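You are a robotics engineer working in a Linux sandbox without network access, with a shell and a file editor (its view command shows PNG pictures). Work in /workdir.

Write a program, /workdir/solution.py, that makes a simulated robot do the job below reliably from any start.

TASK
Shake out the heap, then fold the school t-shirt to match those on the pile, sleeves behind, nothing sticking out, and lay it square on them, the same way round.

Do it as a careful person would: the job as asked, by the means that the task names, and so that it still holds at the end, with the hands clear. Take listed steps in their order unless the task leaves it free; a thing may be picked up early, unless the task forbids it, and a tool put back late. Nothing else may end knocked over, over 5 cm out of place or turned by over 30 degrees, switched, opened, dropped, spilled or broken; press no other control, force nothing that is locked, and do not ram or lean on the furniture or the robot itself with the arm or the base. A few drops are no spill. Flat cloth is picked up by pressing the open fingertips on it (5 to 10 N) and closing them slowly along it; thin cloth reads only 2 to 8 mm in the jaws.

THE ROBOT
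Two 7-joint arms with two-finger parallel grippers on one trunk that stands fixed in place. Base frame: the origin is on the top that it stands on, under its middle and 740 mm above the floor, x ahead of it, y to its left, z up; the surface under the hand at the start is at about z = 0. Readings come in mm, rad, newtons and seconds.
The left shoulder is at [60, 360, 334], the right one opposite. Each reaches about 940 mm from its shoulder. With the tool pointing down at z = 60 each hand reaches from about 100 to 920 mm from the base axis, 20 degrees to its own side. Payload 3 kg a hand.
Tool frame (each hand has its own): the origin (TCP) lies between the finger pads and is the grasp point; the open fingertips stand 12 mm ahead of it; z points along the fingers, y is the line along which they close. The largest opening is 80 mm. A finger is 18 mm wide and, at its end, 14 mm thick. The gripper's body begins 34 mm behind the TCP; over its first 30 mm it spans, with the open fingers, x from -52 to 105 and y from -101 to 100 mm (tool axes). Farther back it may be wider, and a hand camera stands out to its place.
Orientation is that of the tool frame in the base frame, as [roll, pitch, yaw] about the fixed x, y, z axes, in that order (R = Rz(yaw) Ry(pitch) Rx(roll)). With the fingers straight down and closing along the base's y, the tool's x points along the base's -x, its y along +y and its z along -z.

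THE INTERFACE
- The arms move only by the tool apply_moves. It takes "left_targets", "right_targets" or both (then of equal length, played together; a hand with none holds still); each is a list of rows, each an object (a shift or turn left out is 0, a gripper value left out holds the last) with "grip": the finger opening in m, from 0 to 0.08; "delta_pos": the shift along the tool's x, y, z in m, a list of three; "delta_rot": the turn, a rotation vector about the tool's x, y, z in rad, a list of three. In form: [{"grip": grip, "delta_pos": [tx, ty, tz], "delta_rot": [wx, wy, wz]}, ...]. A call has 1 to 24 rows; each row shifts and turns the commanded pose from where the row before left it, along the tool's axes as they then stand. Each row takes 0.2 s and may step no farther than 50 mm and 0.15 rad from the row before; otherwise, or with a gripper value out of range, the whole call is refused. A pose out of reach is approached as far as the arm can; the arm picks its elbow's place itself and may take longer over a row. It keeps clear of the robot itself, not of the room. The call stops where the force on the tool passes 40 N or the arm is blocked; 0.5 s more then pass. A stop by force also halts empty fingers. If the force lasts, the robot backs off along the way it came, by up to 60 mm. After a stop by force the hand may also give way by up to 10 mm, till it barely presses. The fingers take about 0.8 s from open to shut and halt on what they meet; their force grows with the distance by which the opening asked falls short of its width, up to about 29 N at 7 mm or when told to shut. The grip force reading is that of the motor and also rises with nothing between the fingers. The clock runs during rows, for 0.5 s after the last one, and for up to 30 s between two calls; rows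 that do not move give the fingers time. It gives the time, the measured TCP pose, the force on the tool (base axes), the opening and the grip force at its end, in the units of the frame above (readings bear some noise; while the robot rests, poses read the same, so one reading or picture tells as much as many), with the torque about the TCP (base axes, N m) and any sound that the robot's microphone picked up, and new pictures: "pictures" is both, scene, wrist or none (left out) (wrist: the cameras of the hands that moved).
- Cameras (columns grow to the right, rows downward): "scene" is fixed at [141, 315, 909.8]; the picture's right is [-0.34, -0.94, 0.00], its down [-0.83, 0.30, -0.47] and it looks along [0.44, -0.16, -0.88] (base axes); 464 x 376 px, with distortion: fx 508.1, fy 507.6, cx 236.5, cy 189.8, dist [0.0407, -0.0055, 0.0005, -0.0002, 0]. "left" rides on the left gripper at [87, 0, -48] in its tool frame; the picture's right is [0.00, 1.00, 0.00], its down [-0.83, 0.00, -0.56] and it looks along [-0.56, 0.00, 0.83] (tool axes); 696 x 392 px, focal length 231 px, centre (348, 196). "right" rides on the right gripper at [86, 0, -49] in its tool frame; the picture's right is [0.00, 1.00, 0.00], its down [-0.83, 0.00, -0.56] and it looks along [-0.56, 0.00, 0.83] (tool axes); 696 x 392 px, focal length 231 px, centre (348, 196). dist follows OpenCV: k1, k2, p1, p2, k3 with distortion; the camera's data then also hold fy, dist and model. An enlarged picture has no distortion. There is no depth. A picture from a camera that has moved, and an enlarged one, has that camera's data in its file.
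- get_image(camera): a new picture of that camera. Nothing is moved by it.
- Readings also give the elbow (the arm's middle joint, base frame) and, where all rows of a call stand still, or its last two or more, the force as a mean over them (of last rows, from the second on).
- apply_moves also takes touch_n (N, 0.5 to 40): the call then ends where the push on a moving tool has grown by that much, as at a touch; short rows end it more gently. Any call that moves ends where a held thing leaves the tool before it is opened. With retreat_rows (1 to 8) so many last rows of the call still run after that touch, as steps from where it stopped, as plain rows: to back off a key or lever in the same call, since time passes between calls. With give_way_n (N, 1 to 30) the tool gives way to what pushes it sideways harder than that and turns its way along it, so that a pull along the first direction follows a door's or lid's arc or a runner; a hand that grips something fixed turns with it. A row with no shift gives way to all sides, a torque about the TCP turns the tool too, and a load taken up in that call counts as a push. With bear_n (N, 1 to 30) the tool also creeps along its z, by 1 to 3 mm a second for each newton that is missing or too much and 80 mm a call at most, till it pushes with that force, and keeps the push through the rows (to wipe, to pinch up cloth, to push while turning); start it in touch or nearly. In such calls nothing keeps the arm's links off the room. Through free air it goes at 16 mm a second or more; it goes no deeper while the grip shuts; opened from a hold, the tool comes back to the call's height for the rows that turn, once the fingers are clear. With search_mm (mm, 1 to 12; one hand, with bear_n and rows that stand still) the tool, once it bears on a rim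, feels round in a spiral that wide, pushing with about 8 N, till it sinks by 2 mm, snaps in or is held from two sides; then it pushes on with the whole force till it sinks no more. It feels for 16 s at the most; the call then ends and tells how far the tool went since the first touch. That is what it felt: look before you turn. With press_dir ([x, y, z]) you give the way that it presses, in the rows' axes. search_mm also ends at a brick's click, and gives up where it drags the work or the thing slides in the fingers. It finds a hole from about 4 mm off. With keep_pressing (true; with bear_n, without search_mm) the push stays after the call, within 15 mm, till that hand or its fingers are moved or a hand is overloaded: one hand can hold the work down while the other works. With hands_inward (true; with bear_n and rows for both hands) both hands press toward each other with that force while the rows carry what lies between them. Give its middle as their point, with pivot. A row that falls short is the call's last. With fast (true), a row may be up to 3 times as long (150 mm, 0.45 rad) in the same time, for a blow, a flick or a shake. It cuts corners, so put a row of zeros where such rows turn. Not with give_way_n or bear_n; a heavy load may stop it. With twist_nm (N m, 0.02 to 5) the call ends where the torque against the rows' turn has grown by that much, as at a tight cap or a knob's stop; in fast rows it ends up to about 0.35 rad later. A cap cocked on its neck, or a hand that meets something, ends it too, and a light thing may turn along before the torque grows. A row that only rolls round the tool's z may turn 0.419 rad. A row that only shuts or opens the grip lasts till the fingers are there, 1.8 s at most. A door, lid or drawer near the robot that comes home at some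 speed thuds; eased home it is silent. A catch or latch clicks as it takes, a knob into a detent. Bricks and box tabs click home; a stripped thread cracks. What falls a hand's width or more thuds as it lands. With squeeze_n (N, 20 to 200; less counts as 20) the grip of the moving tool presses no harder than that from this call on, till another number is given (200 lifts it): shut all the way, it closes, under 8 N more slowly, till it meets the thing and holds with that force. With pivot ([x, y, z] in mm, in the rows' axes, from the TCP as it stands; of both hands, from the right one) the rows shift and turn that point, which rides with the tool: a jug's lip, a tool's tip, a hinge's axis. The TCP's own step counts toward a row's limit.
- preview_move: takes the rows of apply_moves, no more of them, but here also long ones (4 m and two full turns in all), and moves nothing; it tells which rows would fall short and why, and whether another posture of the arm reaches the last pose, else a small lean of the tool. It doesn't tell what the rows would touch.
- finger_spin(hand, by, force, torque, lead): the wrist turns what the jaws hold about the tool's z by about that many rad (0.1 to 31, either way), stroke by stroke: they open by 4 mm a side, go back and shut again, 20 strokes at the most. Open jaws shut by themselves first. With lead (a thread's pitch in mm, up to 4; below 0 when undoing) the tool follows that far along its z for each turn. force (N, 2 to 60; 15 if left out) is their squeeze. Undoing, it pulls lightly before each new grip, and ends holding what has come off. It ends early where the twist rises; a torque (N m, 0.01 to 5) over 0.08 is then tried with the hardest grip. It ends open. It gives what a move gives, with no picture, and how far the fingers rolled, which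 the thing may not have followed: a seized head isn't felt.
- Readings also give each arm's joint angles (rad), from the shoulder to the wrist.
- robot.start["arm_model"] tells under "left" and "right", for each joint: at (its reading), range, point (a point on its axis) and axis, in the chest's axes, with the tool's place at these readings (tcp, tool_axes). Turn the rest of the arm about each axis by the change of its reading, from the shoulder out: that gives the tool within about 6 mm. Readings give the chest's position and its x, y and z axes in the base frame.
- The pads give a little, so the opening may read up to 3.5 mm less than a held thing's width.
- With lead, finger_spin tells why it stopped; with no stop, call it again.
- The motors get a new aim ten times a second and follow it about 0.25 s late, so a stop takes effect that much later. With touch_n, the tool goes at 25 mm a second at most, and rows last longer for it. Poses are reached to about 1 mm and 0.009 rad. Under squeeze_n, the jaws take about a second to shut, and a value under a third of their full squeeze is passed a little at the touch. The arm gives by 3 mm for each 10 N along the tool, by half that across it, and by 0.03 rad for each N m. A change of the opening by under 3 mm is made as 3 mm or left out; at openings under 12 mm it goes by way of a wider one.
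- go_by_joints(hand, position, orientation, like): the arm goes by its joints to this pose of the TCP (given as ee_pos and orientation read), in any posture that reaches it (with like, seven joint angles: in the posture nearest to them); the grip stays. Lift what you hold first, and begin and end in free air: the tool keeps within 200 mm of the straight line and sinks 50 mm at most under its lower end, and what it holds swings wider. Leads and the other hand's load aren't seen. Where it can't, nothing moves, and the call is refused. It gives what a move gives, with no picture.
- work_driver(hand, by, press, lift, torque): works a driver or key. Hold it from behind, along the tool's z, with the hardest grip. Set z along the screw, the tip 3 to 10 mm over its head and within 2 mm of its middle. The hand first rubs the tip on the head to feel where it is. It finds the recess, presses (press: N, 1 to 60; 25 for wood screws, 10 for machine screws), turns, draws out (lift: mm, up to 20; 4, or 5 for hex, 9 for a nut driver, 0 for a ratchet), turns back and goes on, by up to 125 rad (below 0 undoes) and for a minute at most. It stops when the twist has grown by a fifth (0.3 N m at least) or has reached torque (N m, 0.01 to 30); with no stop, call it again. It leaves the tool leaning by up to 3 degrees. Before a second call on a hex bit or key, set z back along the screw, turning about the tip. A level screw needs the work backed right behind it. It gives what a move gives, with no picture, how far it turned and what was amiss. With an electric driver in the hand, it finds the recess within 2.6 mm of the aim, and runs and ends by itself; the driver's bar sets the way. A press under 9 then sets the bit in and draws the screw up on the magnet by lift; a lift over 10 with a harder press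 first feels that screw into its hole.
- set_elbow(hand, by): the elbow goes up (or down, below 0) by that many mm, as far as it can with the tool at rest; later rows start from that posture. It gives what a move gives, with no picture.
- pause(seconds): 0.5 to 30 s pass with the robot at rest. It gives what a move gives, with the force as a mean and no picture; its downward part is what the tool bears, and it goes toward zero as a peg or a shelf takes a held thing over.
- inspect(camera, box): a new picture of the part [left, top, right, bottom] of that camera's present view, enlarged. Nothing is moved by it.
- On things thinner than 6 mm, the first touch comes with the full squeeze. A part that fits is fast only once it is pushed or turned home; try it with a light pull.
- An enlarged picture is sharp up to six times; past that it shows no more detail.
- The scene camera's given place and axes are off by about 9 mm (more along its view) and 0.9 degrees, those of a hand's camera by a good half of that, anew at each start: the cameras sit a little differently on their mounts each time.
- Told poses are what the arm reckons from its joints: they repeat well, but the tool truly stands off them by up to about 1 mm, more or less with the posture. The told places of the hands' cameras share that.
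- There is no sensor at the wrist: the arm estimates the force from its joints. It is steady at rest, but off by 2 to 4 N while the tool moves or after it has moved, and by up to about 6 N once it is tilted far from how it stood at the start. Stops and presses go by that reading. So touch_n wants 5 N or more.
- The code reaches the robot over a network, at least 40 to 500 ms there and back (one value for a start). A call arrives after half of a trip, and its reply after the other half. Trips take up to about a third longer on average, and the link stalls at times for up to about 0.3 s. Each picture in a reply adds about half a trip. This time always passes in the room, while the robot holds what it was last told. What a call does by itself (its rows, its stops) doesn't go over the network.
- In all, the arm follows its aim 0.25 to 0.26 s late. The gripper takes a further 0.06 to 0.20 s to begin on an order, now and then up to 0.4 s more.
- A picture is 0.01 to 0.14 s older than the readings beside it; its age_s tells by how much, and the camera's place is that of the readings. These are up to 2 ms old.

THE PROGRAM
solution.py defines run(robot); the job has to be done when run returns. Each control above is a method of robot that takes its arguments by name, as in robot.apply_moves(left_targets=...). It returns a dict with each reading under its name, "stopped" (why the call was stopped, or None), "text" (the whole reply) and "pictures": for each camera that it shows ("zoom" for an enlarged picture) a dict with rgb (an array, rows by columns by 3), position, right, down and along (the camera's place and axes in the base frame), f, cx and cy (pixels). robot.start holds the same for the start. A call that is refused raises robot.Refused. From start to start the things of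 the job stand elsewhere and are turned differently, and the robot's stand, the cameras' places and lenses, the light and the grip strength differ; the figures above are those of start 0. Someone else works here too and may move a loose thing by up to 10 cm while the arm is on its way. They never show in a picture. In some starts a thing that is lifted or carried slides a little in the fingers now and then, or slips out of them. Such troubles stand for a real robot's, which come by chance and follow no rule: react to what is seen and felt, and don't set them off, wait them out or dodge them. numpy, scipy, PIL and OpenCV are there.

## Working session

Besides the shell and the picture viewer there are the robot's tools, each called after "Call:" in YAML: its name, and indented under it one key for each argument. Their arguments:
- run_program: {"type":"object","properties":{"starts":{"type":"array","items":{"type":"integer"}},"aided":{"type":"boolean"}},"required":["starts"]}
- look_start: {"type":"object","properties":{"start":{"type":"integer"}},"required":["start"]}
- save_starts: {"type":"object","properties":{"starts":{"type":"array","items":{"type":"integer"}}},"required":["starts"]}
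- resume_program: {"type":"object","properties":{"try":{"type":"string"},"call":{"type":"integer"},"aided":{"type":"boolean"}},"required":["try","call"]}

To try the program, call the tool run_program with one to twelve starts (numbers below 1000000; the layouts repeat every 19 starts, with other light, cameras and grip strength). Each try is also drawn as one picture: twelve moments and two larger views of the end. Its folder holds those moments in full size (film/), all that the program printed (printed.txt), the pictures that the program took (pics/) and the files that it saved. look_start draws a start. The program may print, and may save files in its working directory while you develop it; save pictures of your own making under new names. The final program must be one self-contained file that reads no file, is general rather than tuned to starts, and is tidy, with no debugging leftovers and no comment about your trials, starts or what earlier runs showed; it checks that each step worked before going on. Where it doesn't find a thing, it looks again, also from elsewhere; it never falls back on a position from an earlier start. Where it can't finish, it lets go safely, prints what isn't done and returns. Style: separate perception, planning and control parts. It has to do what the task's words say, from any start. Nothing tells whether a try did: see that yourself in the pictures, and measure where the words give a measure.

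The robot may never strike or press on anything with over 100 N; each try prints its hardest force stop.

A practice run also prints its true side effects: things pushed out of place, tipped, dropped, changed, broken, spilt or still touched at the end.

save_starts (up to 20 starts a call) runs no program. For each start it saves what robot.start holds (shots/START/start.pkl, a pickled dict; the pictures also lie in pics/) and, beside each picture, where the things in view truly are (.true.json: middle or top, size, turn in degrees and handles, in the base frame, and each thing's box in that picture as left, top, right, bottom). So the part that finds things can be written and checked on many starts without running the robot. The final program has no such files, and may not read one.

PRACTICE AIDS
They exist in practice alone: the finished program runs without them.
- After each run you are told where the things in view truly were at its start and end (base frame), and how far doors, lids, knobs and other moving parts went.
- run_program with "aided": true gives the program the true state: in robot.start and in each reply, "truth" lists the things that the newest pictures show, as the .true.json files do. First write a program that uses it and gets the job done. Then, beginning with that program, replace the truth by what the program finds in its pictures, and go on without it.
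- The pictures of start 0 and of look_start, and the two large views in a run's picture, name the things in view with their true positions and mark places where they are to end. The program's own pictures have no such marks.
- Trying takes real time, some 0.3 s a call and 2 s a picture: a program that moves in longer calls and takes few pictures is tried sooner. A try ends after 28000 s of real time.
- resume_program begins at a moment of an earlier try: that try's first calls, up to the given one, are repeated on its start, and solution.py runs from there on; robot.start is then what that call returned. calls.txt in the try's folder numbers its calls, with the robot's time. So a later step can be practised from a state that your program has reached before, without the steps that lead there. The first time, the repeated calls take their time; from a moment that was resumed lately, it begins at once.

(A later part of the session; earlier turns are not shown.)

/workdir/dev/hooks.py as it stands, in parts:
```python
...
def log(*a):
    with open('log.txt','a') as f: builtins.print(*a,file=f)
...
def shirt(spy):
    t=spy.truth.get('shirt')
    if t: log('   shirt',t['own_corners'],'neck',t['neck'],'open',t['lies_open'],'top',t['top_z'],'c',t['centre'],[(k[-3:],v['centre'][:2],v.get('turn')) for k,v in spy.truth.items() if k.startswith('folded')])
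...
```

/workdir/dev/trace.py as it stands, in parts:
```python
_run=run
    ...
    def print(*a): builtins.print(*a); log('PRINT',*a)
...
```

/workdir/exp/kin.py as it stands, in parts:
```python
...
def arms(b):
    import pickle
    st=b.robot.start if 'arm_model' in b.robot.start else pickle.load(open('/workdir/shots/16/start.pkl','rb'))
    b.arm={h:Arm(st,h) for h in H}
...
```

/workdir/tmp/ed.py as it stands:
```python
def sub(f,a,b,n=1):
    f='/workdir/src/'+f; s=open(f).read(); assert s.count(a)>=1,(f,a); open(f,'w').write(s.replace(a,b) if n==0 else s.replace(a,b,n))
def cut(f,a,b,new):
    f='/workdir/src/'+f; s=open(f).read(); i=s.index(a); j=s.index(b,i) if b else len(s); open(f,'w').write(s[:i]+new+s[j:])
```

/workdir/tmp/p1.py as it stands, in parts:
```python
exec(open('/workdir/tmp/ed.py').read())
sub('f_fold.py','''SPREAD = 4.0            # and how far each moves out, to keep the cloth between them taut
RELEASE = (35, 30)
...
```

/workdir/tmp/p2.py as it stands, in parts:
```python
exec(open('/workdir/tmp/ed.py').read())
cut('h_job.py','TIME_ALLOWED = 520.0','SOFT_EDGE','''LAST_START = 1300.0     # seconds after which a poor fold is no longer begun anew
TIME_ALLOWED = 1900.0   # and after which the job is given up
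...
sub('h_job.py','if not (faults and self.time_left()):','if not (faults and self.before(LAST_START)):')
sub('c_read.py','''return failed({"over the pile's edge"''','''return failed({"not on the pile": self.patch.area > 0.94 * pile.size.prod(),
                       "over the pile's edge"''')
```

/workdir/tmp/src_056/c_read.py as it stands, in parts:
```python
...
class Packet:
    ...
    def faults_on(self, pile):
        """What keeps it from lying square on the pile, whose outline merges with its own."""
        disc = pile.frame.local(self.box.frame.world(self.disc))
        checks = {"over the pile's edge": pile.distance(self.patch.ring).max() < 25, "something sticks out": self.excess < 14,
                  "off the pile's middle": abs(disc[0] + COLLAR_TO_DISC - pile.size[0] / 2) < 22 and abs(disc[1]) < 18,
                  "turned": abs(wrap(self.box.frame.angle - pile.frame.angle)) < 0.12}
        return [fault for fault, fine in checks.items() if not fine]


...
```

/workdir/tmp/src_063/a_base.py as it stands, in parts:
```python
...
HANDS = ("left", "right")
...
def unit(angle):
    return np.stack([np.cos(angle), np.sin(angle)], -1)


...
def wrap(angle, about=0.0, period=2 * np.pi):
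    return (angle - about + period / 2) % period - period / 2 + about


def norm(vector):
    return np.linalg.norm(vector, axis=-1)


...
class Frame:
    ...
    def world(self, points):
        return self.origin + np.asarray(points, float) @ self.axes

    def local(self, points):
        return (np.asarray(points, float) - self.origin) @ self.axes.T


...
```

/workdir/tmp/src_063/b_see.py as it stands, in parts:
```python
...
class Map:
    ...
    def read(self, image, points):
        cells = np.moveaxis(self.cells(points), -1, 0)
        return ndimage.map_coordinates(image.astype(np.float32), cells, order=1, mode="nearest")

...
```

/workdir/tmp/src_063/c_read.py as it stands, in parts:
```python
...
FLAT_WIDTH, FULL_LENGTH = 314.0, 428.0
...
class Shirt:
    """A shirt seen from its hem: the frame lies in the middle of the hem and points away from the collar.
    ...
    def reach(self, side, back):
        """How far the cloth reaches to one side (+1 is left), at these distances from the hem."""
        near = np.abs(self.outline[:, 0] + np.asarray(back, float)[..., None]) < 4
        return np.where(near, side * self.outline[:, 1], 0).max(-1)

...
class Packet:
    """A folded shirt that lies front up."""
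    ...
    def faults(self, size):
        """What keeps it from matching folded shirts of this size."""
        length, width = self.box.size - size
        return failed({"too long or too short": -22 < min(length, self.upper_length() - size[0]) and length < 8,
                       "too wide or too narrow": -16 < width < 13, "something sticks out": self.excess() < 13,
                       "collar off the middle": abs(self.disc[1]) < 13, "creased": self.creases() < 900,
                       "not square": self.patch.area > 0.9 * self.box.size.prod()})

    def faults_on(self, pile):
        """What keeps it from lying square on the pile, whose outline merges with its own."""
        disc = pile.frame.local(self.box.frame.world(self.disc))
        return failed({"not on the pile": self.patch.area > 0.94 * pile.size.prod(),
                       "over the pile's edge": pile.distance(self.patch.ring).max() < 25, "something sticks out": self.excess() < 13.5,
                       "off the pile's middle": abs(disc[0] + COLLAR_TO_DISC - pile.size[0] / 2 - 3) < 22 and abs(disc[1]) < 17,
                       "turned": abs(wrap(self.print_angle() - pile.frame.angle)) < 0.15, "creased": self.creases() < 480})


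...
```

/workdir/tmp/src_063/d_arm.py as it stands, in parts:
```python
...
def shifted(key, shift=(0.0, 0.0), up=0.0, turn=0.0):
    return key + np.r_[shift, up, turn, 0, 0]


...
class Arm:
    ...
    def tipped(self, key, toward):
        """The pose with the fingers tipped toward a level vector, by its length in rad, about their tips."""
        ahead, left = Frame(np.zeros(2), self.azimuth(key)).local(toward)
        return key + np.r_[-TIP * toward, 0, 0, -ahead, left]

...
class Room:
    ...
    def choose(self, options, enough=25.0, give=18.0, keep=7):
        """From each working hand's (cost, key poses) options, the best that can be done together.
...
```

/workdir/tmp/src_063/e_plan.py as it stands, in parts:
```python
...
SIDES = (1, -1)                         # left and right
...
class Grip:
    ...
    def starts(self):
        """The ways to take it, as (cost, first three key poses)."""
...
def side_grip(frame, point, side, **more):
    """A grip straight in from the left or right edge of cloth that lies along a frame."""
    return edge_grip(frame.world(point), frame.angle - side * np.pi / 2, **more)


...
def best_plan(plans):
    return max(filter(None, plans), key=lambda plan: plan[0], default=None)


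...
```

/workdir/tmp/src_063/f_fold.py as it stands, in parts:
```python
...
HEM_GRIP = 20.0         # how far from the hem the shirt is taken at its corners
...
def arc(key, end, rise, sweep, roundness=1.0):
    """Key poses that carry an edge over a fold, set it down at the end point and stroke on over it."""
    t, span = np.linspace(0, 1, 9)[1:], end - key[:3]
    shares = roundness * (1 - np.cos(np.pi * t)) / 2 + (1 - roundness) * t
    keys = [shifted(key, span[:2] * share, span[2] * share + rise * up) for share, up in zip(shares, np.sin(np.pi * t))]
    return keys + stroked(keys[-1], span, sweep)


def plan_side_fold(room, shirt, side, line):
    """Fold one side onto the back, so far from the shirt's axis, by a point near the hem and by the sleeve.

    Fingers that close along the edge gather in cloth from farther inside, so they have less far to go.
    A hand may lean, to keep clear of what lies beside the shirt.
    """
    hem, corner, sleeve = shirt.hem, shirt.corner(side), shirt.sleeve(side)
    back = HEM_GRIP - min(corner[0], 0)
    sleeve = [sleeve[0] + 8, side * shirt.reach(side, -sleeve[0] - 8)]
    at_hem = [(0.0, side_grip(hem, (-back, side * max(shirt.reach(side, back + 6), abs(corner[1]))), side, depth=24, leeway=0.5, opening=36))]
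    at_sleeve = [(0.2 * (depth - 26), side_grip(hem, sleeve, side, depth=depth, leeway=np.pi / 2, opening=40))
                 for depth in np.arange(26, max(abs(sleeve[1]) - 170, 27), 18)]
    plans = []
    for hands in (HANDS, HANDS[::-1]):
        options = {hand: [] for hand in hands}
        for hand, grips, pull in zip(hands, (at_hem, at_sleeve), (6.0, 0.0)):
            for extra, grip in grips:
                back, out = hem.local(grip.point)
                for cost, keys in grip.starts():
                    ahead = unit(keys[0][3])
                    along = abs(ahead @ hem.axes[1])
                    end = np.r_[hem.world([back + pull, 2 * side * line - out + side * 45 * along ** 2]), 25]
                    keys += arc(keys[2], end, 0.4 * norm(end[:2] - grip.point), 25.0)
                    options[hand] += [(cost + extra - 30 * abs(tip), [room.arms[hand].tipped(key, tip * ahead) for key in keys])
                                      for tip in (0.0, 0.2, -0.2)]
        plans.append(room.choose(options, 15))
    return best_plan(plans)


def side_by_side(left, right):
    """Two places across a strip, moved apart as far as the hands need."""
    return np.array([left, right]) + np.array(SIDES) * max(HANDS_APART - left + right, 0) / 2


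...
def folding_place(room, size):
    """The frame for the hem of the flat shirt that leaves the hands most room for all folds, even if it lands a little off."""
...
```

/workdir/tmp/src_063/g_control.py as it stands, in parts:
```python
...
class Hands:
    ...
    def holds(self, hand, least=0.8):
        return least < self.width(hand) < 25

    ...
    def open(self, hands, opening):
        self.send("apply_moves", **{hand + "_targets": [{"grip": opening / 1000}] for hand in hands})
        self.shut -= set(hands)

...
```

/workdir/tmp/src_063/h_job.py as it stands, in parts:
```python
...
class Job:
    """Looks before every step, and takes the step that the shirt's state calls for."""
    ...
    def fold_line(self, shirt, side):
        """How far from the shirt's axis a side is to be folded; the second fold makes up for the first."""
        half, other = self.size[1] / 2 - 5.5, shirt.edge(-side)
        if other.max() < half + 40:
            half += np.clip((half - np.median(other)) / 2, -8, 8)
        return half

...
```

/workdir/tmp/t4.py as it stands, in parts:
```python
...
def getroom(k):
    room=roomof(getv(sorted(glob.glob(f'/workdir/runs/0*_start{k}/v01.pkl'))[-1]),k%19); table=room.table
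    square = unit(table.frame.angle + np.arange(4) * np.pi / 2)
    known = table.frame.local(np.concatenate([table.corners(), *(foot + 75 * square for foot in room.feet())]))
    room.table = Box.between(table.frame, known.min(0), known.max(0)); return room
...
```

```bash
cd /workdir; cat src/d_arm.py | sed -n 1,278p; cat tmp/feat.py
```

```text
# ------------------------------------------------------------------ planning
# A hand's pose is [x, y, z, yaw, lean, sway]. At yaw 0 the fingers close along y and the camera is on
# the near side; a lean above 0 tips the fingers toward the arm's own foot, a sway above 0 to its left.

TIP = 12.0          # how far the fingertips stand ahead of the tool point
TOUCH = 15.0        # height of the tool point with the fingertips on flat cloth
HOVER = 75.0        # how far above its grip a hand waits
CRUISE = 170.0      # height from which an empty hand passes over the cloth and the pile
CLEAR = 370.0       # and over whatever stands beside the table
# Room is left for furniture at the table's rim and for things on it: how far they reach over the rim, and how high.
SURROUNDS = ((25.0, 170.0), (-45.0, 340.0))
TRUNK_RADIUS, FOOT_RADIUS = 40.0, 95.0
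HAND_BALLS = np.array([[0, 0, -12, 25], [0, 0, -78, 48], [0, 62, -72, 42], [0, -62, -72, 42],
                       [72, 0, -66, 38], [0, 0, -140, 50]], float)
# Along a forearm, which bows out to its left: the share of the way to the elbow, the bow and the radius.
FOREARM_BALLS = np.array([[0, 0, 62], [0, 62, 66], [0.25, 62, 66], [0.25, 10, 52], [0.5, 35, 72], [0.75, 0, 70], [1, 0, 85]])
HAND_CORNERS = np.array([[x, y, -36] for x in (-32, 32) for y in (-101, -50, 50, 101)]
                        + [[105, 25, -34], [105, -25, -34], [-52, 0, -34]], float)
FINGERTIPS = np.array([[x, y, TIP] for x in (-9, 9) for y in (-33, 33)])
BOARD_RIM = 28.0    # the board under the pile shows by this much


def pose(point, z, yaw, lean=0.0):
    return np.array([point[0], point[1], z, yaw, lean, 0.0], float)


def shifted(key, shift=(0.0, 0.0), up=0.0, turn=0.0):
    return key + np.r_[shift, up, turn, 0, 0]


def at_height(key, z):
    return shifted(key, up=z - key[2])


def fill_in(keys, parts=3):
    """A list of poses with more poses between its neighbours."""
    keys = np.asarray(keys)
    steps = np.arange(parts)[:, None] / parts
    between = keys[..., :-1, None, :] * (1 - steps) + keys[..., 1:, None, :] * steps
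    return np.concatenate([between.reshape(*keys.shape[:-2], -1, 6), keys[..., -1:, :]], -2)


class Arm:
    """An arm held in the upright plane through its tool point."""

    def __init__(self, start, hand):
        model = start["arm_model"][hand]
        axes, chest = np.array(start["chest axes"]), np.array(start["chest position"])
        point, axis = np.array(model["point"]) @ axes + chest, np.array(model["axis"]) @ axes
        upper, fore = point[3] - point[1], point[4] - point[3]
        to_tool = np.array(model["tcp"]) @ axes + chest - point[4]
        self.shoulder = point[0]
        self.upper, self.fore = norm(upper), norm(fore)
        self.cranks = np.arccos([abs(upper @ axis[2]) / self.upper, abs(fore @ axis[4]) / self.fore])
        self.length = abs(to_tool @ axis[6])
        self.offset = np.sqrt(to_tool @ to_tool - self.length ** 2)
        self.sense = np.sign(axis[0, 2])
        self.low, self.high = np.array(model["range"]).T

    def azimuth(self, points):
        return heading(np.asarray(points)[..., :2] - self.shoulder[:2])

    def radius(self, points):
        return norm(np.asarray(points)[..., :2] - self.shoulder[:2])

    def at(self, azimuth, radius, z, lean=0.0):
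        return pose(self.shoulder[:2] + radius * unit(azimuth), z, azimuth, lean)

    def tipped(self, key, toward):
        """The pose with the fingers tipped toward a level vector, by its length in rad, about their tips."""
        ahead, left = Frame(np.zeros(2), self.azimuth(key)).local(toward)
        return key + np.r_[-TIP * toward, 0, 0, -ahead, left]

    def wrist(self, poses, extra=0.0):
        """The wrist's azimuth, and how far it stands out from the shoulder and above it, with an extra lean."""
        lean, sway = poses[..., 4] + extra, poses[..., 5]
        length = self.length * np.cos(sway)
        ahead, left = self.radius(poses) + length * np.sin(lean), -self.length * np.sin(sway)
        return (self.azimuth(poses) + np.arctan2(left, ahead), np.hypot(ahead, left) - self.offset * np.cos(lean),
                poses[..., 2] - self.shoulder[2] + length * np.cos(lean) + self.offset * np.sin(lean))

    def eased(self, poses):
        """The poses, leaned just as much more as the arm needs to reach them with ease."""
        poses = np.array(poses, float)
        extra = np.arange(70) // 2 * 0.03 * (-1) ** np.arange(70)
        _, out, up = self.wrist(poses[..., None, :], extra)
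        span = np.hypot(out, up)
        easy = (span > np.interp(poses[..., 2:3], [25, 100], [216, 232])) & (span < 695) & (out > 150)
        poses[..., 4] += extra[easy.argmax(-1)]
        return poses

    def rotation(self, poses):
        azimuth, flat = self.azimuth(poses).reshape(-1, 1), poses.reshape(-1, 6)
        turns = Rotation.from_euler("ZYX", np.c_[azimuth, flat[:, 4:]]) * Rotation.from_euler("z", flat[:, 3:4] - azimuth)
        return (turns.as_matrix() * [-1, 1, -1]).reshape(*poses.shape[:-1], 3, 3)

    def pose_of(self, position, rotation):
        azimuth = self.azimuth(position)
        upright = Rotation.from_euler("z", -azimuth) * Rotation.from_matrix(rotation * [-1, 1, -1])
        lean, sway, yaw = upright.as_euler("YXZ")
        return np.r_[position, wrap(azimuth + yaw), lean, sway]

    def joints(self, poses):
        azimuth, out, up = self.wrist(poses)
        span, a, b = np.hypot(out, up), self.upper, self.fore
        at_shoulder = np.arccos(np.clip((a * a + span ** 2 - b * b) / (2 * a * span), -1, 1))
        at_elbow = np.arccos(np.clip((a * a + b * b - span ** 2) / (2 * a * b), -1, 1))
        lift = np.arctan2(out, up) - at_shoulder - self.cranks[0]
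        bend = self.cranks.sum() + np.pi - at_elbow
        roll = wrap(self.sense * (azimuth - poses[..., 3]), (self.low[6] + self.high[6]) / 2)
        zero = np.zeros_like(lift)
        return np.stack([self.sense * azimuth, lift, zero, bend, zero, np.pi - lift - bend + poses[..., 4], roll], -1)

    def reach_slack(self, poses):
        """How far the poses are from the limits of the arm, roughly in mm."""
        joints = self.joints(poses)
        span = np.hypot(*self.wrist(poses)[1:])
        turning = np.minimum(joints - self.low, self.high - joints)[..., [0, 1, 5, 6]].min(-1)
        return np.minimum(np.minimum(3 * (span - 210), 3 * (705 - span)), 150 * (turning - 0.08))

    def on_hand(self, poses, points):
        return poses[..., None, :3] + np.einsum("...ij,kj->...ki", self.rotation(poses), points)

    def balls(self, poses):
        """Balls that cover the hand (first) and the arm: centres and radii."""
        azimuth, *reach = self.wrist(poses)
        radial = unit(azimuth)

        def in_plane(out, up):
            return self.shoulder + np.concatenate([out[..., None] * radial, up[..., None]], -1)

        slope = self.joints(poses)[..., 1] + self.cranks[0]
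        elbow = in_plane(self.upper * np.sin(slope), self.upper * np.cos(slope))
        wrist = in_plane(*reach)
        flange = poses[..., :3] - self.length * self.rotation(poses)[..., 2]
        aside = np.cross([0, 0, 1], in_plane(np.ones_like(slope), 0 * slope) - self.shoulder)
        forearm = [wrist + share * (elbow - wrist) + bow * aside for share, bow, _ in FOREARM_BALLS]
        links = [flange, *forearm, (2 * elbow + self.shoulder) / 3, (elbow + 2 * self.shoulder) / 3]
        centres = np.concatenate([self.on_hand(poses, HAND_BALLS[:, :3]), np.stack(links, -2)], -2)
        return centres, np.r_[HAND_BALLS[:, 3], 48, FOREARM_BALLS[:, 2], 72, 72]


@dataclass
class Room:
    """What the arms and the cloth have to keep clear of."""
    arms: dict
    table: Box = None
    pile: Box = None

    def feet(self):
        return [arm.shoulder[:2] for arm in self.arms.values()]

    def free(self, points):
        """How far points of the table are from its rim and from all that stands on it."""
        gaps = [-self.table.distance(points) - 15, self.pile.distance(points) - BOARD_RIM, norm(points) - TRUNK_RADIUS]
        return np.min(gaps + [norm(points - foot) - FOOT_RADIUS for foot in self.feet()], 0)

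    def slack(self, hand, poses):
        """How much room one arm has to spare in these poses, the other arm aside."""
        arm = self.arms[hand]
        centres, radii = arm.balls(poses)
        gaps = [arm.reach_slack(poses), (norm(centres[..., :2]) - radii).min(-1) - TRUNK_RADIUS]
        for other in self.arms.values():
            count = len(HAND_BALLS) if other is arm else len(radii)
            away = centres[..., :count, :] - other.shoulder
            away[..., 2] = np.maximum(away[..., 2], 0)
            gaps.append((norm(away) - radii[:count]).min(-1) - FOOT_RADIUS)
        corners = arm.on_hand(poses, HAND_CORNERS)
        gaps.append(2 * (corners[..., 2].min(-1) - 20))
        if self.table is not None:
            inside = -self.table.distance(centres[..., :2])
            for over, height in SURROUNDS:
                away = np.stack([inside - over, centres[..., 2] - height])
                gaps.append((np.hypot(*np.maximum(away, 0)) + np.minimum(away.max(0), 0) - radii).min(-1))
        if self.pile is not None:
            gaps.append(np.maximum(self.pile.distance(corners[..., :2]) - 12, 2 * (corners[..., 2] - PILE_TOP - 4)).min(-1))
            tips = arm.on_hand(poses, FINGERTIPS)
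            gaps.append(np.maximum(self.pile.distance(tips[..., :2]) - BOARD_RIM, tips[..., 2] + 20 - PILE_TOP).min(-1))
        return np.min(gaps, 0)

    def gap(self, left, right, give=0.0):
        """The room between the two arms in these poses.

        All but the hands may overlap by the give, as the robot then swings its elbows aside.
        """
        (a, radii), (b, _) = self.arms["left"].balls(left), self.arms["right"].balls(right)
        links = np.arange(len(radii)) > len(HAND_BALLS)
        radii = radii + np.where(links, 10, 4)
        give = give * (links[:, None] | links)
        gaps = norm(a[..., :, None, :] - b[..., None, :, :]) - radii[:, None] - radii
        return np.maximum(gaps, (gaps + give) / (1 + give / 25)).min((-1, -2))

    def path_slack(self, hand, paths):
        """The least slack along each path, given by its key poses; also the paths filled in."""
        arm = self.arms[hand]
        dense = arm.eased(fill_in(paths))
        slack = self.slack(hand, dense).min(-1)
        jumps = np.abs(np.diff(arm.joints(dense)[..., [0, 6]], axis=-2)).max((-1, -2)) > np.pi
        uneven = (np.abs(arm.rotation(dense)[..., 2, 1]) > 0.05) | (np.abs(dense[..., 4]) > 0.3)
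        tipped = (uneven & (dense[..., 2] < TOUCH + 4)).any(-1)
        return np.where(jumps | tipped, np.minimum(slack, -50), slack), dense

    def leaned_apart(self, paths, lean):
        """The two hands' paths with the wrists leaning away from each other by so much more."""
        toward = lean * unit(heading(np.subtract(paths["right"], paths["left"])))
        return {hand: [arm.tipped(key, side * way) for key, way in zip(paths[hand], toward)]
                for (hand, arm), side in zip(self.arms.items(), (1, -1))}

    def parked(self, hand):
        arm = self.arms[hand]
        return arm.at(0.7 * np.sign(arm.shoulder[1]), 380, 420)

    def choose(self, options, enough=25.0, give=18.0, keep=7):
        """From each working hand's (cost, key poses) options, the best that can be done together.

        Gives (merit, {hand: key poses}), or None. A hand without options stays parked.
        """
        count = len(next(iter(options.values()))[0][1])
        short = {}
        for hand in HANDS:
            costs, paths = map(np.array, zip(*options.get(hand, [(0.0, [self.parked(hand)] * count)])))
            slack, dense = self.path_slack(hand, paths)
            costs = costs + 60 * np.abs(dense[..., 4] * (dense[..., 2] < 24)).max(-1)
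            best = [k for k in np.argsort(costs - np.minimum(slack, enough))[:40] if slack[k] > 0][:keep]
            if not best:
                return None
            short[hand] = costs[best], slack[best], dense[best], paths[best]
        (cost_l, slack_l, dense_l, _), (cost_r, slack_r, dense_r, _) = short["left"], short["right"]
        slack = np.minimum(self.gap(dense_l[:, None], dense_r[None], give).min(-1), np.minimum.outer(slack_l, slack_r))
        merit = np.where(slack > 0, np.minimum(slack, enough) - np.add.outer(cost_l, cost_r), -np.inf)
        if not np.isfinite(merit.max()):
            return None
        picks = dict(zip(HANDS, np.unravel_index(merit.argmax(), merit.shape)))
        return merit.max(), {hand: short[hand][3][picks[hand]] for hand in options}

    def swing(self, hand, start, goal, height, count=7):
        """Key poses of an empty hand: up to a height, round its own foot, and down to the goal."""
        arm = self.arms[hand]
        ends = np.array([start, goal])
        if norm(start[:2] - goal[:2]) > 20:
            ends[:, 2] = np.maximum(ends[:, 2], height)
        polar = np.c_[arm.azimuth(ends), arm.radius(ends), ends[:, 2], ends[:, 4], arm.joints(ends)[:, 6]]
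        steps = np.linspace(polar[0], polar[1], count)
        keys = np.array([arm.at(*step[:4]) for step in steps])
        keys[:, 3] -= arm.sense * steps[:, 4]
        lowered = [np.linspace(key, at_height(key, end[2]), 3)[1:] for key, end in ((keys[0], start), (keys[-1], goal))]
        return np.concatenate([lowered[0][::-1], keys, lowered[1]])

    def routes(self, start, goal, spare):
        """Ways for both empty hands from start to goal, with their slack, the simplest first."""
        park = {hand: self.parked(hand) for hand in HANDS}
        stops = [[]]
        for one, other in (HANDS, HANDS[::-1]):
            stops.append([{one: goal[one], other: start[other]}])
        for one, other in (HANDS, HANDS[::-1]):
            stops.append([{one: start[one], other: park[other]}, {one: goal[one], other: park[other]}])
        for first, last in itertools.product(HANDS, HANDS):
            stops.append([{**start, first: park[first]}, park, {**goal, last: park[last]}])
        for between, height in itertools.product(stops, (CRUISE, CLEAR)):
            stations = [start, *between, goal]
            paths = {hand: np.concatenate([self.swing(hand, a[hand], b[hand], height) for a, b in zip(stations, stations[1:])])
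                     for hand in HANDS}
            eased = {hand: self.arms[hand].eased(paths[hand]) for hand in HANDS}
            slacks = np.array([self.gap(eased["left"], eased["right"])] + [self.slack(h, eased[h]) for h in HANDS])
            yield (slacks.min(1) - np.minimum(slacks[:, [0, -1]].min(1) - 4, [spare, 8, 8])).min(), paths

    def route(self, start, goal, wary):
        tried = []
        for slack, paths in self.routes(start, goal, 80 if wary else 25):
            if slack > 0:
                return paths
            tried.append((slack, paths))
        slack, paths = max(tried, key=lambda pair: pair[0])
        if slack < -25:
            raise Trouble("no clear way for the arms")
        return paths
exec(open('/workdir/dev/vlib.py').read())
for pat in sys.argv[2:]:
    for f in sorted(glob.glob(f'/workdir/runs/{pat}/v*.pkl')):
        p=getv(f); st=p.d['steps']; pile=roomof(p).pile
        if not(sys.argv[1]=='table' and p.d['kind']=='look' and st[-1:]==['fold'] and p.area<60000 or sys.argv[1]=='pile' and p.d['kind']!='look' and st[-1:]==['stack']): continue
        q=find_packet(p)
        if not q: print(p.name,None); continue
        s=f"{p.name} size {q.box.size} exc {q.excess():.0f} crease {q.creases():.0f} "
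        if sys.argv[1]=='table': print(s,f"disc {q.disc} upper {q.upper_length():.0f} fill {p.area/q.box.size.prod():.2f}",q.faults(pile.size+10))
        else:
            t=p.d['truth'].get('shirt')
            print(s,f"over {pile.distance(p.ring).max():.0f} disc {pile.frame.local(q.box.frame.world(q.disc))} turn {wrap(q.print_angle()-pile.frame.angle):.2f}",t and (pile.frame.local(t['neck'][:2]).round(),t['top_z']),q.faults_on(pile))
```

```bash
cd /workdir; cat > /tmp/e1.py <<'EOF'
exec(open('/workdir/tmp/ed.py').read())
cut('f_fold.py','def plan_side_fold(','def side_by_side(','''def plan_side_fold(room, shirt, side, line):
    """Fold one side onto the back, so far from the shirt's axis, by a point near the hem and by the sleeve.

    To keep clear of what lies beside the shirt, a hand may lean or take the edge askew. It then turns
    back on its way, since the fold mirrors the cloth that it holds.
    """
    hem, corner, sleeve = shirt.hem, shirt.corner(side), shirt.sleeve(side)
    back = HEM_GRIP - min(corner[0], 0)
    sleeve = [sleeve[0] + 8, side * shirt.reach(side, -sleeve[0] - 8)]
    at_hem = [(0.0, side_grip(hem, (-back, side * max(shirt.reach(side, back + 6), abs(corner[1]))), side, depth=24, leeway=0.5, opening=36))]
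    at_sleeve = [(0.2 * (depth - 26), side_grip(hem, sleeve, side, depth=depth, leeway=np.pi / 2, opening=40))
                 for depth in np.arange(26, max(abs(sleeve[1]) - 170, 27), 18)]
    progress, plans = np.r_[0, 0, 0, np.linspace(0, 1, 9)[1:], 1, 1], []
    for hands in (HANDS, HANDS[::-1]):
        options = {hand: [] for hand in hands}
        for hand, grips, pull in zip(hands, (at_hem, at_sleeve), (6.0, 0.0)):
            for extra, grip in grips:
                back, out = hem.local(grip.point)
                for (cost, keys), undo in itertools.product(grip.starts(), (1.5, 1.0)):
                    askew = wrap(keys[0][3] + np.pi / 2 - grip.inward, 0, np.pi)
                    short = 20 * (abs(np.sin(askew)) - abs(np.sin((undo - 1) * askew)))
                    end = np.r_[hem.world([back + pull, 2 * side * line - out + side * short]), 25]
                    way = keys + arc(keys[2], end, 0.4 * norm(end[:2] - grip.point), 25.0)
                    way = [shifted(key, turn=-undo * askew * share) for key, share in zip(way, progress)]
                    options[hand] += [(cost + extra - 30 * abs(tip) - 6 * undo * abs(askew) + 9 * abs(askew),
                                       [room.arms[hand].tipped(key, tip * (1 - share) * unit(keys[0][3])) for key, share in zip(way, progress)])
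                                      for tip in (0.0, 0.2, -0.2)]
        plans.append(room.choose(options, 15))
    return best_plan(plans)


''')
sub('h_job.py','self.size[1] / 2 - 5.5','self.size[1] / 2 - 3.5')
sub('c_read.py','abs(self.disc[1]) < 13','abs(self.disc[1]) < 16')
sub('c_read.py','abs(disc[1]) < 17','abs(disc[1]) < 18')
EOF
cat tmp/ed.py; python /tmp/e1.py; sed -n '/^def plan_side_fold/,/^def side_by_side/p' src/f_fold.py | tail -12; cat tmp/dry.py; cat tmp/sl.py
```

```text
def sub(f,a,b,n=1):
    f='/workdir/src/'+f; s=open(f).read(); assert s.count(a)>=1,(f,a); open(f,'w').write(s.replace(a,b) if n==0 else s.replace(a,b,n))
def cut(f,a,b,new):
    f='/workdir/src/'+f; s=open(f).read(); i=s.index(a); j=s.index(b,i) if b else len(s); open(f,'w').write(s[:i]+new+s[j:])
                    short = 20 * (abs(np.sin(askew)) - abs(np.sin((undo - 1) * askew)))
                    end = np.r_[hem.world([back + pull, 2 * side * line - out + side * short]), 25]
                    way = keys + arc(keys[2], end, 0.4 * norm(end[:2] - grip.point), 25.0)
                    way = [shifted(key, turn=-undo * askew * share) for key, share in zip(way, progress)]
                    options[hand] += [(cost + extra - 30 * abs(tip) - 6 * undo * abs(askew) + 9 * abs(askew),
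                                       [room.arms[hand].tipped(key, tip * (1 - share) * unit(keys[0][3])) for key, share in zip(way, progress)])
                                      for tip in (0.0, 0.2, -0.2)]
        plans.append(room.choose(options, 15))
    return best_plan(plans)


def side_by_side(left, right):
exec(open('/workdir/tmp/t4.py').read().split("if __name__")[0]); exec(open('/workdir/dev/fake.py').read())
def ap(s,**kw):
    r=_ap(s,**kw); r['stopped']=None; return r
_ap=Fake.apply_moves; Fake.apply_moves=ap
Fake.preview_move=lambda s,**k:{'text':''}
Fake.pause=lambda s,**k:s.r
import functools
PL={}
for n in sys.argv[1:]:
    n,_,pre=n.partition(':')
    p=getv(f'/workdir/runs/{n}.pkl'); k=int(n.split('start')[1].split('/')[0]); job=Job(Fake(k%19)); room=getroom(k); job.room.table,job.room.pile=room.table,room.pile
    job.size=np.array([223,188.]); job.steps=list(p.d["steps"]); job.trailed=p.ring[p.ring[:,1].argmin()]; job.place=PL.get(k) or PL.setdefault(k,folding_place(job.room,job.size)); job.look=lambda z=0:p; job.measure_pile=lambda:None; job.hands.straighten=lambda:None
    if pre: q=getv(f'/workdir/runs/{n[:-3]}{pre}.pkl'); job.folding=find_shirt(q)
    t=time.time(); n0=len(job.steps)
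    try: job.step()
    except Trouble as e: print('TROUBLE',e)
    print(n,job.steps[n0-1:],'cpu %.1f sim %.0f'%(time.time()-t,job.hands.reading['time']),flush=True)
# shoulder part of flat, first fold, strip; packet
exec(open('/workdir/dev/vlib.py').read())
import re
ims=[]
def crop(p,fr,x0,x1,w,st=1.0):
    g=np.stack(np.meshgrid(np.arange(x1,x0,-st),np.arange(w,-w,-st),indexing='ij'),-1)
    c=p.plan.cells(fr.world(g)); im=np.stack([ndimage.map_coordinates(p.rgb[...,i],[c[...,0],c[...,1]],order=1) for i in (2,1,0)],-1)
    return np.clip(im*170/np.median(p.rgb[...,2][p.mask]),0,255).astype('u1').copy()
for n in sys.argv[2:]:
    run,k,i=n.split('_'); i=int(i); d=f'/workdir/runs/{run}_start{k}'
    v=[getv(f'{d}/v{j:02d}.pkl') for j in range(i-3,i+1)]
    s=find_shirt(v[0]); log=open(d+'/log.txt').read(); row=[]
    for j,w in ((0,250),(1,250),(2,120)):
        im=crop(v[j],s.hem,-450,-200,w)
        seg=log.split(f'LOOK v{i-3+j:02d}')[1].split('LOOK')[0]
        m=re.findall(r'plan_side_fold [\d.]+s \(-?\d+, (\{.*\})\)',seg)
        if m and j<2:
            for h,key in eval(m[-1].replace('array','np.array')).items():
                q=s.hem.local(key[:2]); u=unit(key[3]+np.pi/2-s.hem.angle); P=lambda q:(int(w-q[1]),int(-200-q[0]))
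                cv2.line(im,P(q-20*u),P(q+20*u),(0,0,255),2); cv2.circle(im,P(q),4,(0,255,255),-1)
        row.append(im)
    pk=find_packet(v[3]); row.append(crop(v[3],pk.box.frame,-120,130,125))
    im=np.concatenate(row,1); cv2.putText(im,n,(4,18),0,0.7,(0,0,0),2); ims.append(im)
sheet(ims,2,float(sys.argv[1]))
```

```bash
cd /workdir; python - <<'EOF'
exec(open('/workdir/tmp/ed.py').read())
sub('f_fold.py','- 6 * undo * abs(askew) + 9 * abs(askew),','+ 12 * (1.5 - undo) * abs(askew),')
EOF
./mk.sh; cat dev/vlib.py; sed -n 1,30p tmp/t4.py; cat > tmp/fp.py <<'EOF'
exec(open('/workdir/tmp/t4.py').read().split("if __name__")[0])
for k in map(int,sys.argv[1:]):
    room=getroom(k); t=time.time(); size=room.pile.size+10 if room.pile.size[0]<225 else room.pile.size
    try: hem=folding_place(room,np.array([228.,189]))
    except Trouble as e: print(k,e); continue
    s=Shirt(None,hem,FLAT_WIDTH); out=[]
    for side in SIDES:
        r=plan_side_fold(room,s,side,91)
        out.append((round(r[0]),{h[0]:(round(np.degrees(wrap(q[2,3]+np.pi/2-(hem.angle-side*np.pi/2),0,np.pi))),round(np.degrees(q[-3,3]-q[2,3])),round(np.hypot(*q[2,4:]),1)) for h,q in r[1].items()}))
    print(k,hem.origin.round(),round(hem.angle,2),out,'%.1fs'%(time.time()-t),flush=True)
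EOF
python tmp/fp.py 0 2 3 4 5 6 7 8 9 10 12 13 14 15 16 17 18
```

```text
exec(open('/workdir/dev/util.py').read()); exec(source())
def getv(f):
    d=pickle.load(open(f,'rb')); n=d['rgb'].shape[0]
    p=Patch(Map(Frame(d['origin'],0.0),d['half'],d['step']),d['rgb'].astype('f4'),np.unpackbits(d['mask'])[:n*n].reshape(n,n).astype(bool),True)
    p.d=d; p.C=np.array(d['truth']['shirt']['own_corners'],float) if 'shirt' in d.get('truth',{}) else None; p.name=f.split('runs/')[-1].replace('_start','_').replace('.pkl',''); return p
def drawv(p,gain=1.4,crop=(60,60)):
    im=show(p.rgb*gain)
    if p.C is not None:
        for k,c in enumerate(p.C):
            q=px(p.plan,c[:2]); cv2.circle(im,tuple(map(int,q)),5,(0,0,255),-1); cv2.putText(im,['H0','H1','S2','S3'][k],(int(q[0])+8,int(q[1])),0,0.7,(0,255,255),2)
    return im
def trim(im,p,a=(110,60),text=''):
    im=np.ascontiguousarray(im[a[0]:-a[0],a[1]:-a[1]]); cv2.putText(im,p.name+' '+text,(5,22),0,0.75,(255,255,255),2); return im
def roomof(p,k=16):
    st=pickle.load(open(f'/workdir/shots/{k}/start.pkl','rb')); room=Room({h:Arm(st,h) for h in HANDS}); r=p.d['room']
    room.table=Box(Frame(r[0],r[1]),r[2]); room.pile=Box(Frame(r[3],r[4]),r[5]); return room
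exec(open('/workdir/dev/vlib.py').read())
import re,sys
def getroom(k):
    room=roomof(getv(sorted(glob.glob(f'/workdir/runs/0*_start{k}/v01.pkl'))[-1]),k%19); table=room.table
    square = unit(table.frame.angle + np.arange(4) * np.pi / 2)
    known = table.frame.local(np.concatenate([table.corners(), *(foot + 75 * square for foot in room.feet())]))
    room.table = Box.between(table.frame, known.min(0), known.max(0)); return room
if __name__=='__main__':
  for k in map(int,sys.argv[1:]) if sys.argv[1:] else (0,2,3,4,5,6,7,8,9,10,12,13,14,15,16,17,18):
    try: room=getroom(k)
    except Exception as e: print(k,'noroom'); continue
    t=time.time(); size=np.array([222,188.])
    try: P=folding_place(room,size)
    except Trouble as e: print(k,e); continue
    out=f"{k} rim {room.table.corners()[:,0].max():.0f} pile {room.pile.frame.origin} {room.pile.frame.angle:.2f} place {P.origin} {P.angle:.2f} free {room.free(P.world(FLAT_SHIRT)).min():.0f} t{time.time()-t:.1f}"
    S=Shirt(None,P,314)
    sf=[plan_side_fold(room,S,s,90) for s in SIDES]; hf=plan_half_fold(room,S,size); dp=plan_by_hem(room,S,-1,P)
    out+=f" folds {[x and round(x[0]) for x in sf+[hf,dp]]} drag {norm(hf[1]['left'][3,:2]-hf[1]['left'][2,:2]):.0f}"
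    pk=Box(Frame(P.world([-140,0]),P.angle),size); L=plan_lift(room,pk,222,428)
    if L:
        ways=plan_lay_on_pile(room,{h:k[-1] for h,k in L[1].items()},222,L[2]); out+=f" ways {len(ways)}"
        if ways: out+=f" heel {room.pile.frame.local(ways[0]['left'][0,:2])[0]+111:.0f} "+str([np.round(room.arms[h].eased(ways[0][h][1])[4:],2).tolist() for h in HANDS])
    print(out.replace('array','').replace('np.float64',''),flush=True)
0 [620.  30.] 0.0 [(16, {'l': (0, 0, np.float64(0.0)), 'r': (0, 0, np.float64(0.2))}), (15, {'l': (0, 0, np.float64(0.0)), 'r': (0, 0, np.float64(0.0))})] 24.4s
2 [572.  97.] 0.15 [(16, {'l': (0, 0, np.float64(0.0)), 'r': (0, 0, np.float64(0.2))}), (-7, {'l': (0, 0, np.float64(0.2)), 'r': (60, -90, np.float64(0.2))})] 55.0s
3 [590.  45.] 0.0 [(17, {'l': (0, 0, np.float64(0.0)), 'r': (0, 0, np.float64(0.2))}), (-3, {'l': (0, 0, np.float64(0.0)), 'r': (-60, 90, np.float64(0.2))})] 40.0s
4 [587.  -7.] -0.15 [(9, {'r': (0, 0, np.float64(0.2)), 'l': (0, 0, np.float64(0.2))}), (-3, {'l': (0, 0, np.float64(0.0)), 'r': (-60, 90, np.float64(0.2))})] 44.4s
5 [620.  30.] 0.0 [(16, {'l': (0, 0, np.float64(0.0)), 'r': (0, 0, np.float64(0.2))}), (5, {'l': (0, 0, np.float64(0.0)), 'r': (-45, 68, np.float64(0.2))})] 23.2s
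6 [605.   0.] 0.0 [(16, {'l': (0, 0, np.float64(0.0)), 'r': (0, 0, np.float64(0.2))}), (7, {'l': (0, 0, np.float64(0.0)), 'r': (-45, 68, np.float64(0.2))})] 24.0s
7 [572. -22.] -0.15 [(18, {'l': (0, 0, np.float64(0.0)), 'r': (0, 0, np.float64(0.2))}), (-3, {'l': (0, 0, np.float64(0.0)), 'r': (-60, 90, np.float64(0.2))})] 33.9s
8 [575.  30.] 0.0 [(17, {'l': (0, 0, np.float64(0.0)), 'r': (0, 0, np.float64(0.2))}), (13, {'l': (0, 0, np.float64(0.0)), 'r': (0, 0, np.float64(0.0))})] 64.1s
9 [620.  15.] 0.0 [(16, {'l': (0, 0, np.float64(0.0)), 'r': (0, 0, np.float64(0.2))}), (1, {'l': (0, 0, np.float64(0.0)), 'r': (-60, 90, np.float64(0.2))})] 23.6s
10 [620.  45.] 0.0 [(16, {'l': (0, 0, np.float64(0.0)), 'r': (0, 0, np.float64(0.2))}), (-3, {'l': (0, 0, np.float64(0.0)), 'r': (-45, 68, np.float64(0.2))})] 23.8s
12 [557.  52.] 0.15 [(16, {'l': (0, 0, np.float64(0.0)), 'r': (0, 0, np.float64(0.2))}), (15, {'l': (0, 0, np.float64(0.0)), 'r': (0, 0, np.float64(0.0))})] 24.5s
13 [557.  67.] 0.15 [(16, {'l': (0, 0, np.float64(0.0)), 'r': (0, 0, np.float64(0.2))}), (-4, {'l': (0, 0, np.float64(0.0)), 'r': (60, -90, np.float64(0.2))})] 32.2s
14 [605.  30.] 0.0 [(16, {'l': (0, 0, np.float64(0.0)), 'r': (0, 0, np.float64(0.2))}), (11, {'l': (0, 0, np.float64(0.0)), 'r': (0, 0, np.float64(0.0))})] 23.2s
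15 [557.  52.] 0.15 [(16, {'l': (0, 0, np.float64(0.0)), 'r': (0, 0, np.float64(0.2))}), (15, {'l': (0, 0, np.float64(0.0)), 'r': (0, 0, np.float64(0.0))})] 23.3s
16 [620.  30.] 0.0 [(16, {'l': (0, 0, np.float64(0.0)), 'r': (0, 0, np.float64(0.2))}), (15, {'l': (0, 0, np.float64(0.0)), 'r': (0, 0, np.float64(0.0))})] 24.4s
17 [575.  30.] 0.0 [(17, {'l': (0, 0, np.float64(0.0)), 'r': (0, 0, np.float64(0.2))}), (13, {'l': (0, 0, np.float64(0.0)), 'r': (0, 0, np.float64(0.0))})] 61.5s
18 [620.  30.] 0.0 [(16, {'l': (0, 0, np.float64(0.0)), 'r': (0, 0, np.float64(0.2))}), (15, {'l': (0, 0, np.float64(0.0)), 'r': (0, 0, np.float64(0.0))})] 24.1s
```

```bash
cd /workdir; python - <<'EOF'
exec(open('/workdir/tmp/ed.py').read())
cut('f_fold.py','                for (cost, keys), undo in','        plans.append(room.choose(options, 15))','''                for cost, keys in grip.starts():
                    askew = wrap(keys[0][3] + np.pi / 2 - grip.inward, 0, np.pi)
                    end = np.r_[hem.world([back + pull, 2 * side * line - out + 8 * side * abs(np.sin(askew))]), 25]
                    way = np.array(keys + arc(keys[2], end, 0.4 * norm(end[:2] - grip.point), 25.0))
                    way[:, 3] -= 1.5 * askew * progress
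                    options[hand] += [(cost + extra - 30 * abs(tip), [room.arms[hand].tipped(key, tip * (1 - share) * unit(way[0, 3]))
                                                                      for key, share in zip(way, progress)]) for tip in (0.0, 0.2, -0.2)]
''')
EOF
./mk.sh; timeout 100 python tmp/fp.py 2 7; cat > exp/e51.py <<'EOF'
class Stop(Exception): pass
def limited(hard):
    old=Job.step
    def f(self):
        if self.hands.reading['time']>hard: raise Stop()
        return old(self)
    Job.step=f
def main(spy):
    limited(400)
    def no(self): raise Stop()
    Job.take_off=no
    old=Packet.faults
    def ff(self,size):
        r=old(self,size)
        if r and traceback.extract_stack()[-2].name=='fold': log('PRINT would begin anew',r); return []
        return r
    Packet.faults=ff
    _run(spy)
EOF
rm -rf tmp/var[0-9]*; ./mk.sh dev/hooks.py dev/trace.py exp/e51.py; cp -r src tmp/src_064
```

```text
2 [572.  97.] 0.15 [(16, {'l': (0, 0, np.float64(0.0)), 'r': (0, 0, np.float64(0.2))}), (-7, {'l': (0, 0, np.float64(0.2)), 'r': (60, -90, np.float64(0.2))})] 27.8s
7 [572. -22.] -0.15 [(18, {'l': (0, 0, np.float64(0.0)), 'r': (0, 0, np.float64(0.2))}), (-3, {'l': (0, 0, np.float64(0.0)), 'r': (-60, 90, np.float64(0.2))})] 19.4s
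```

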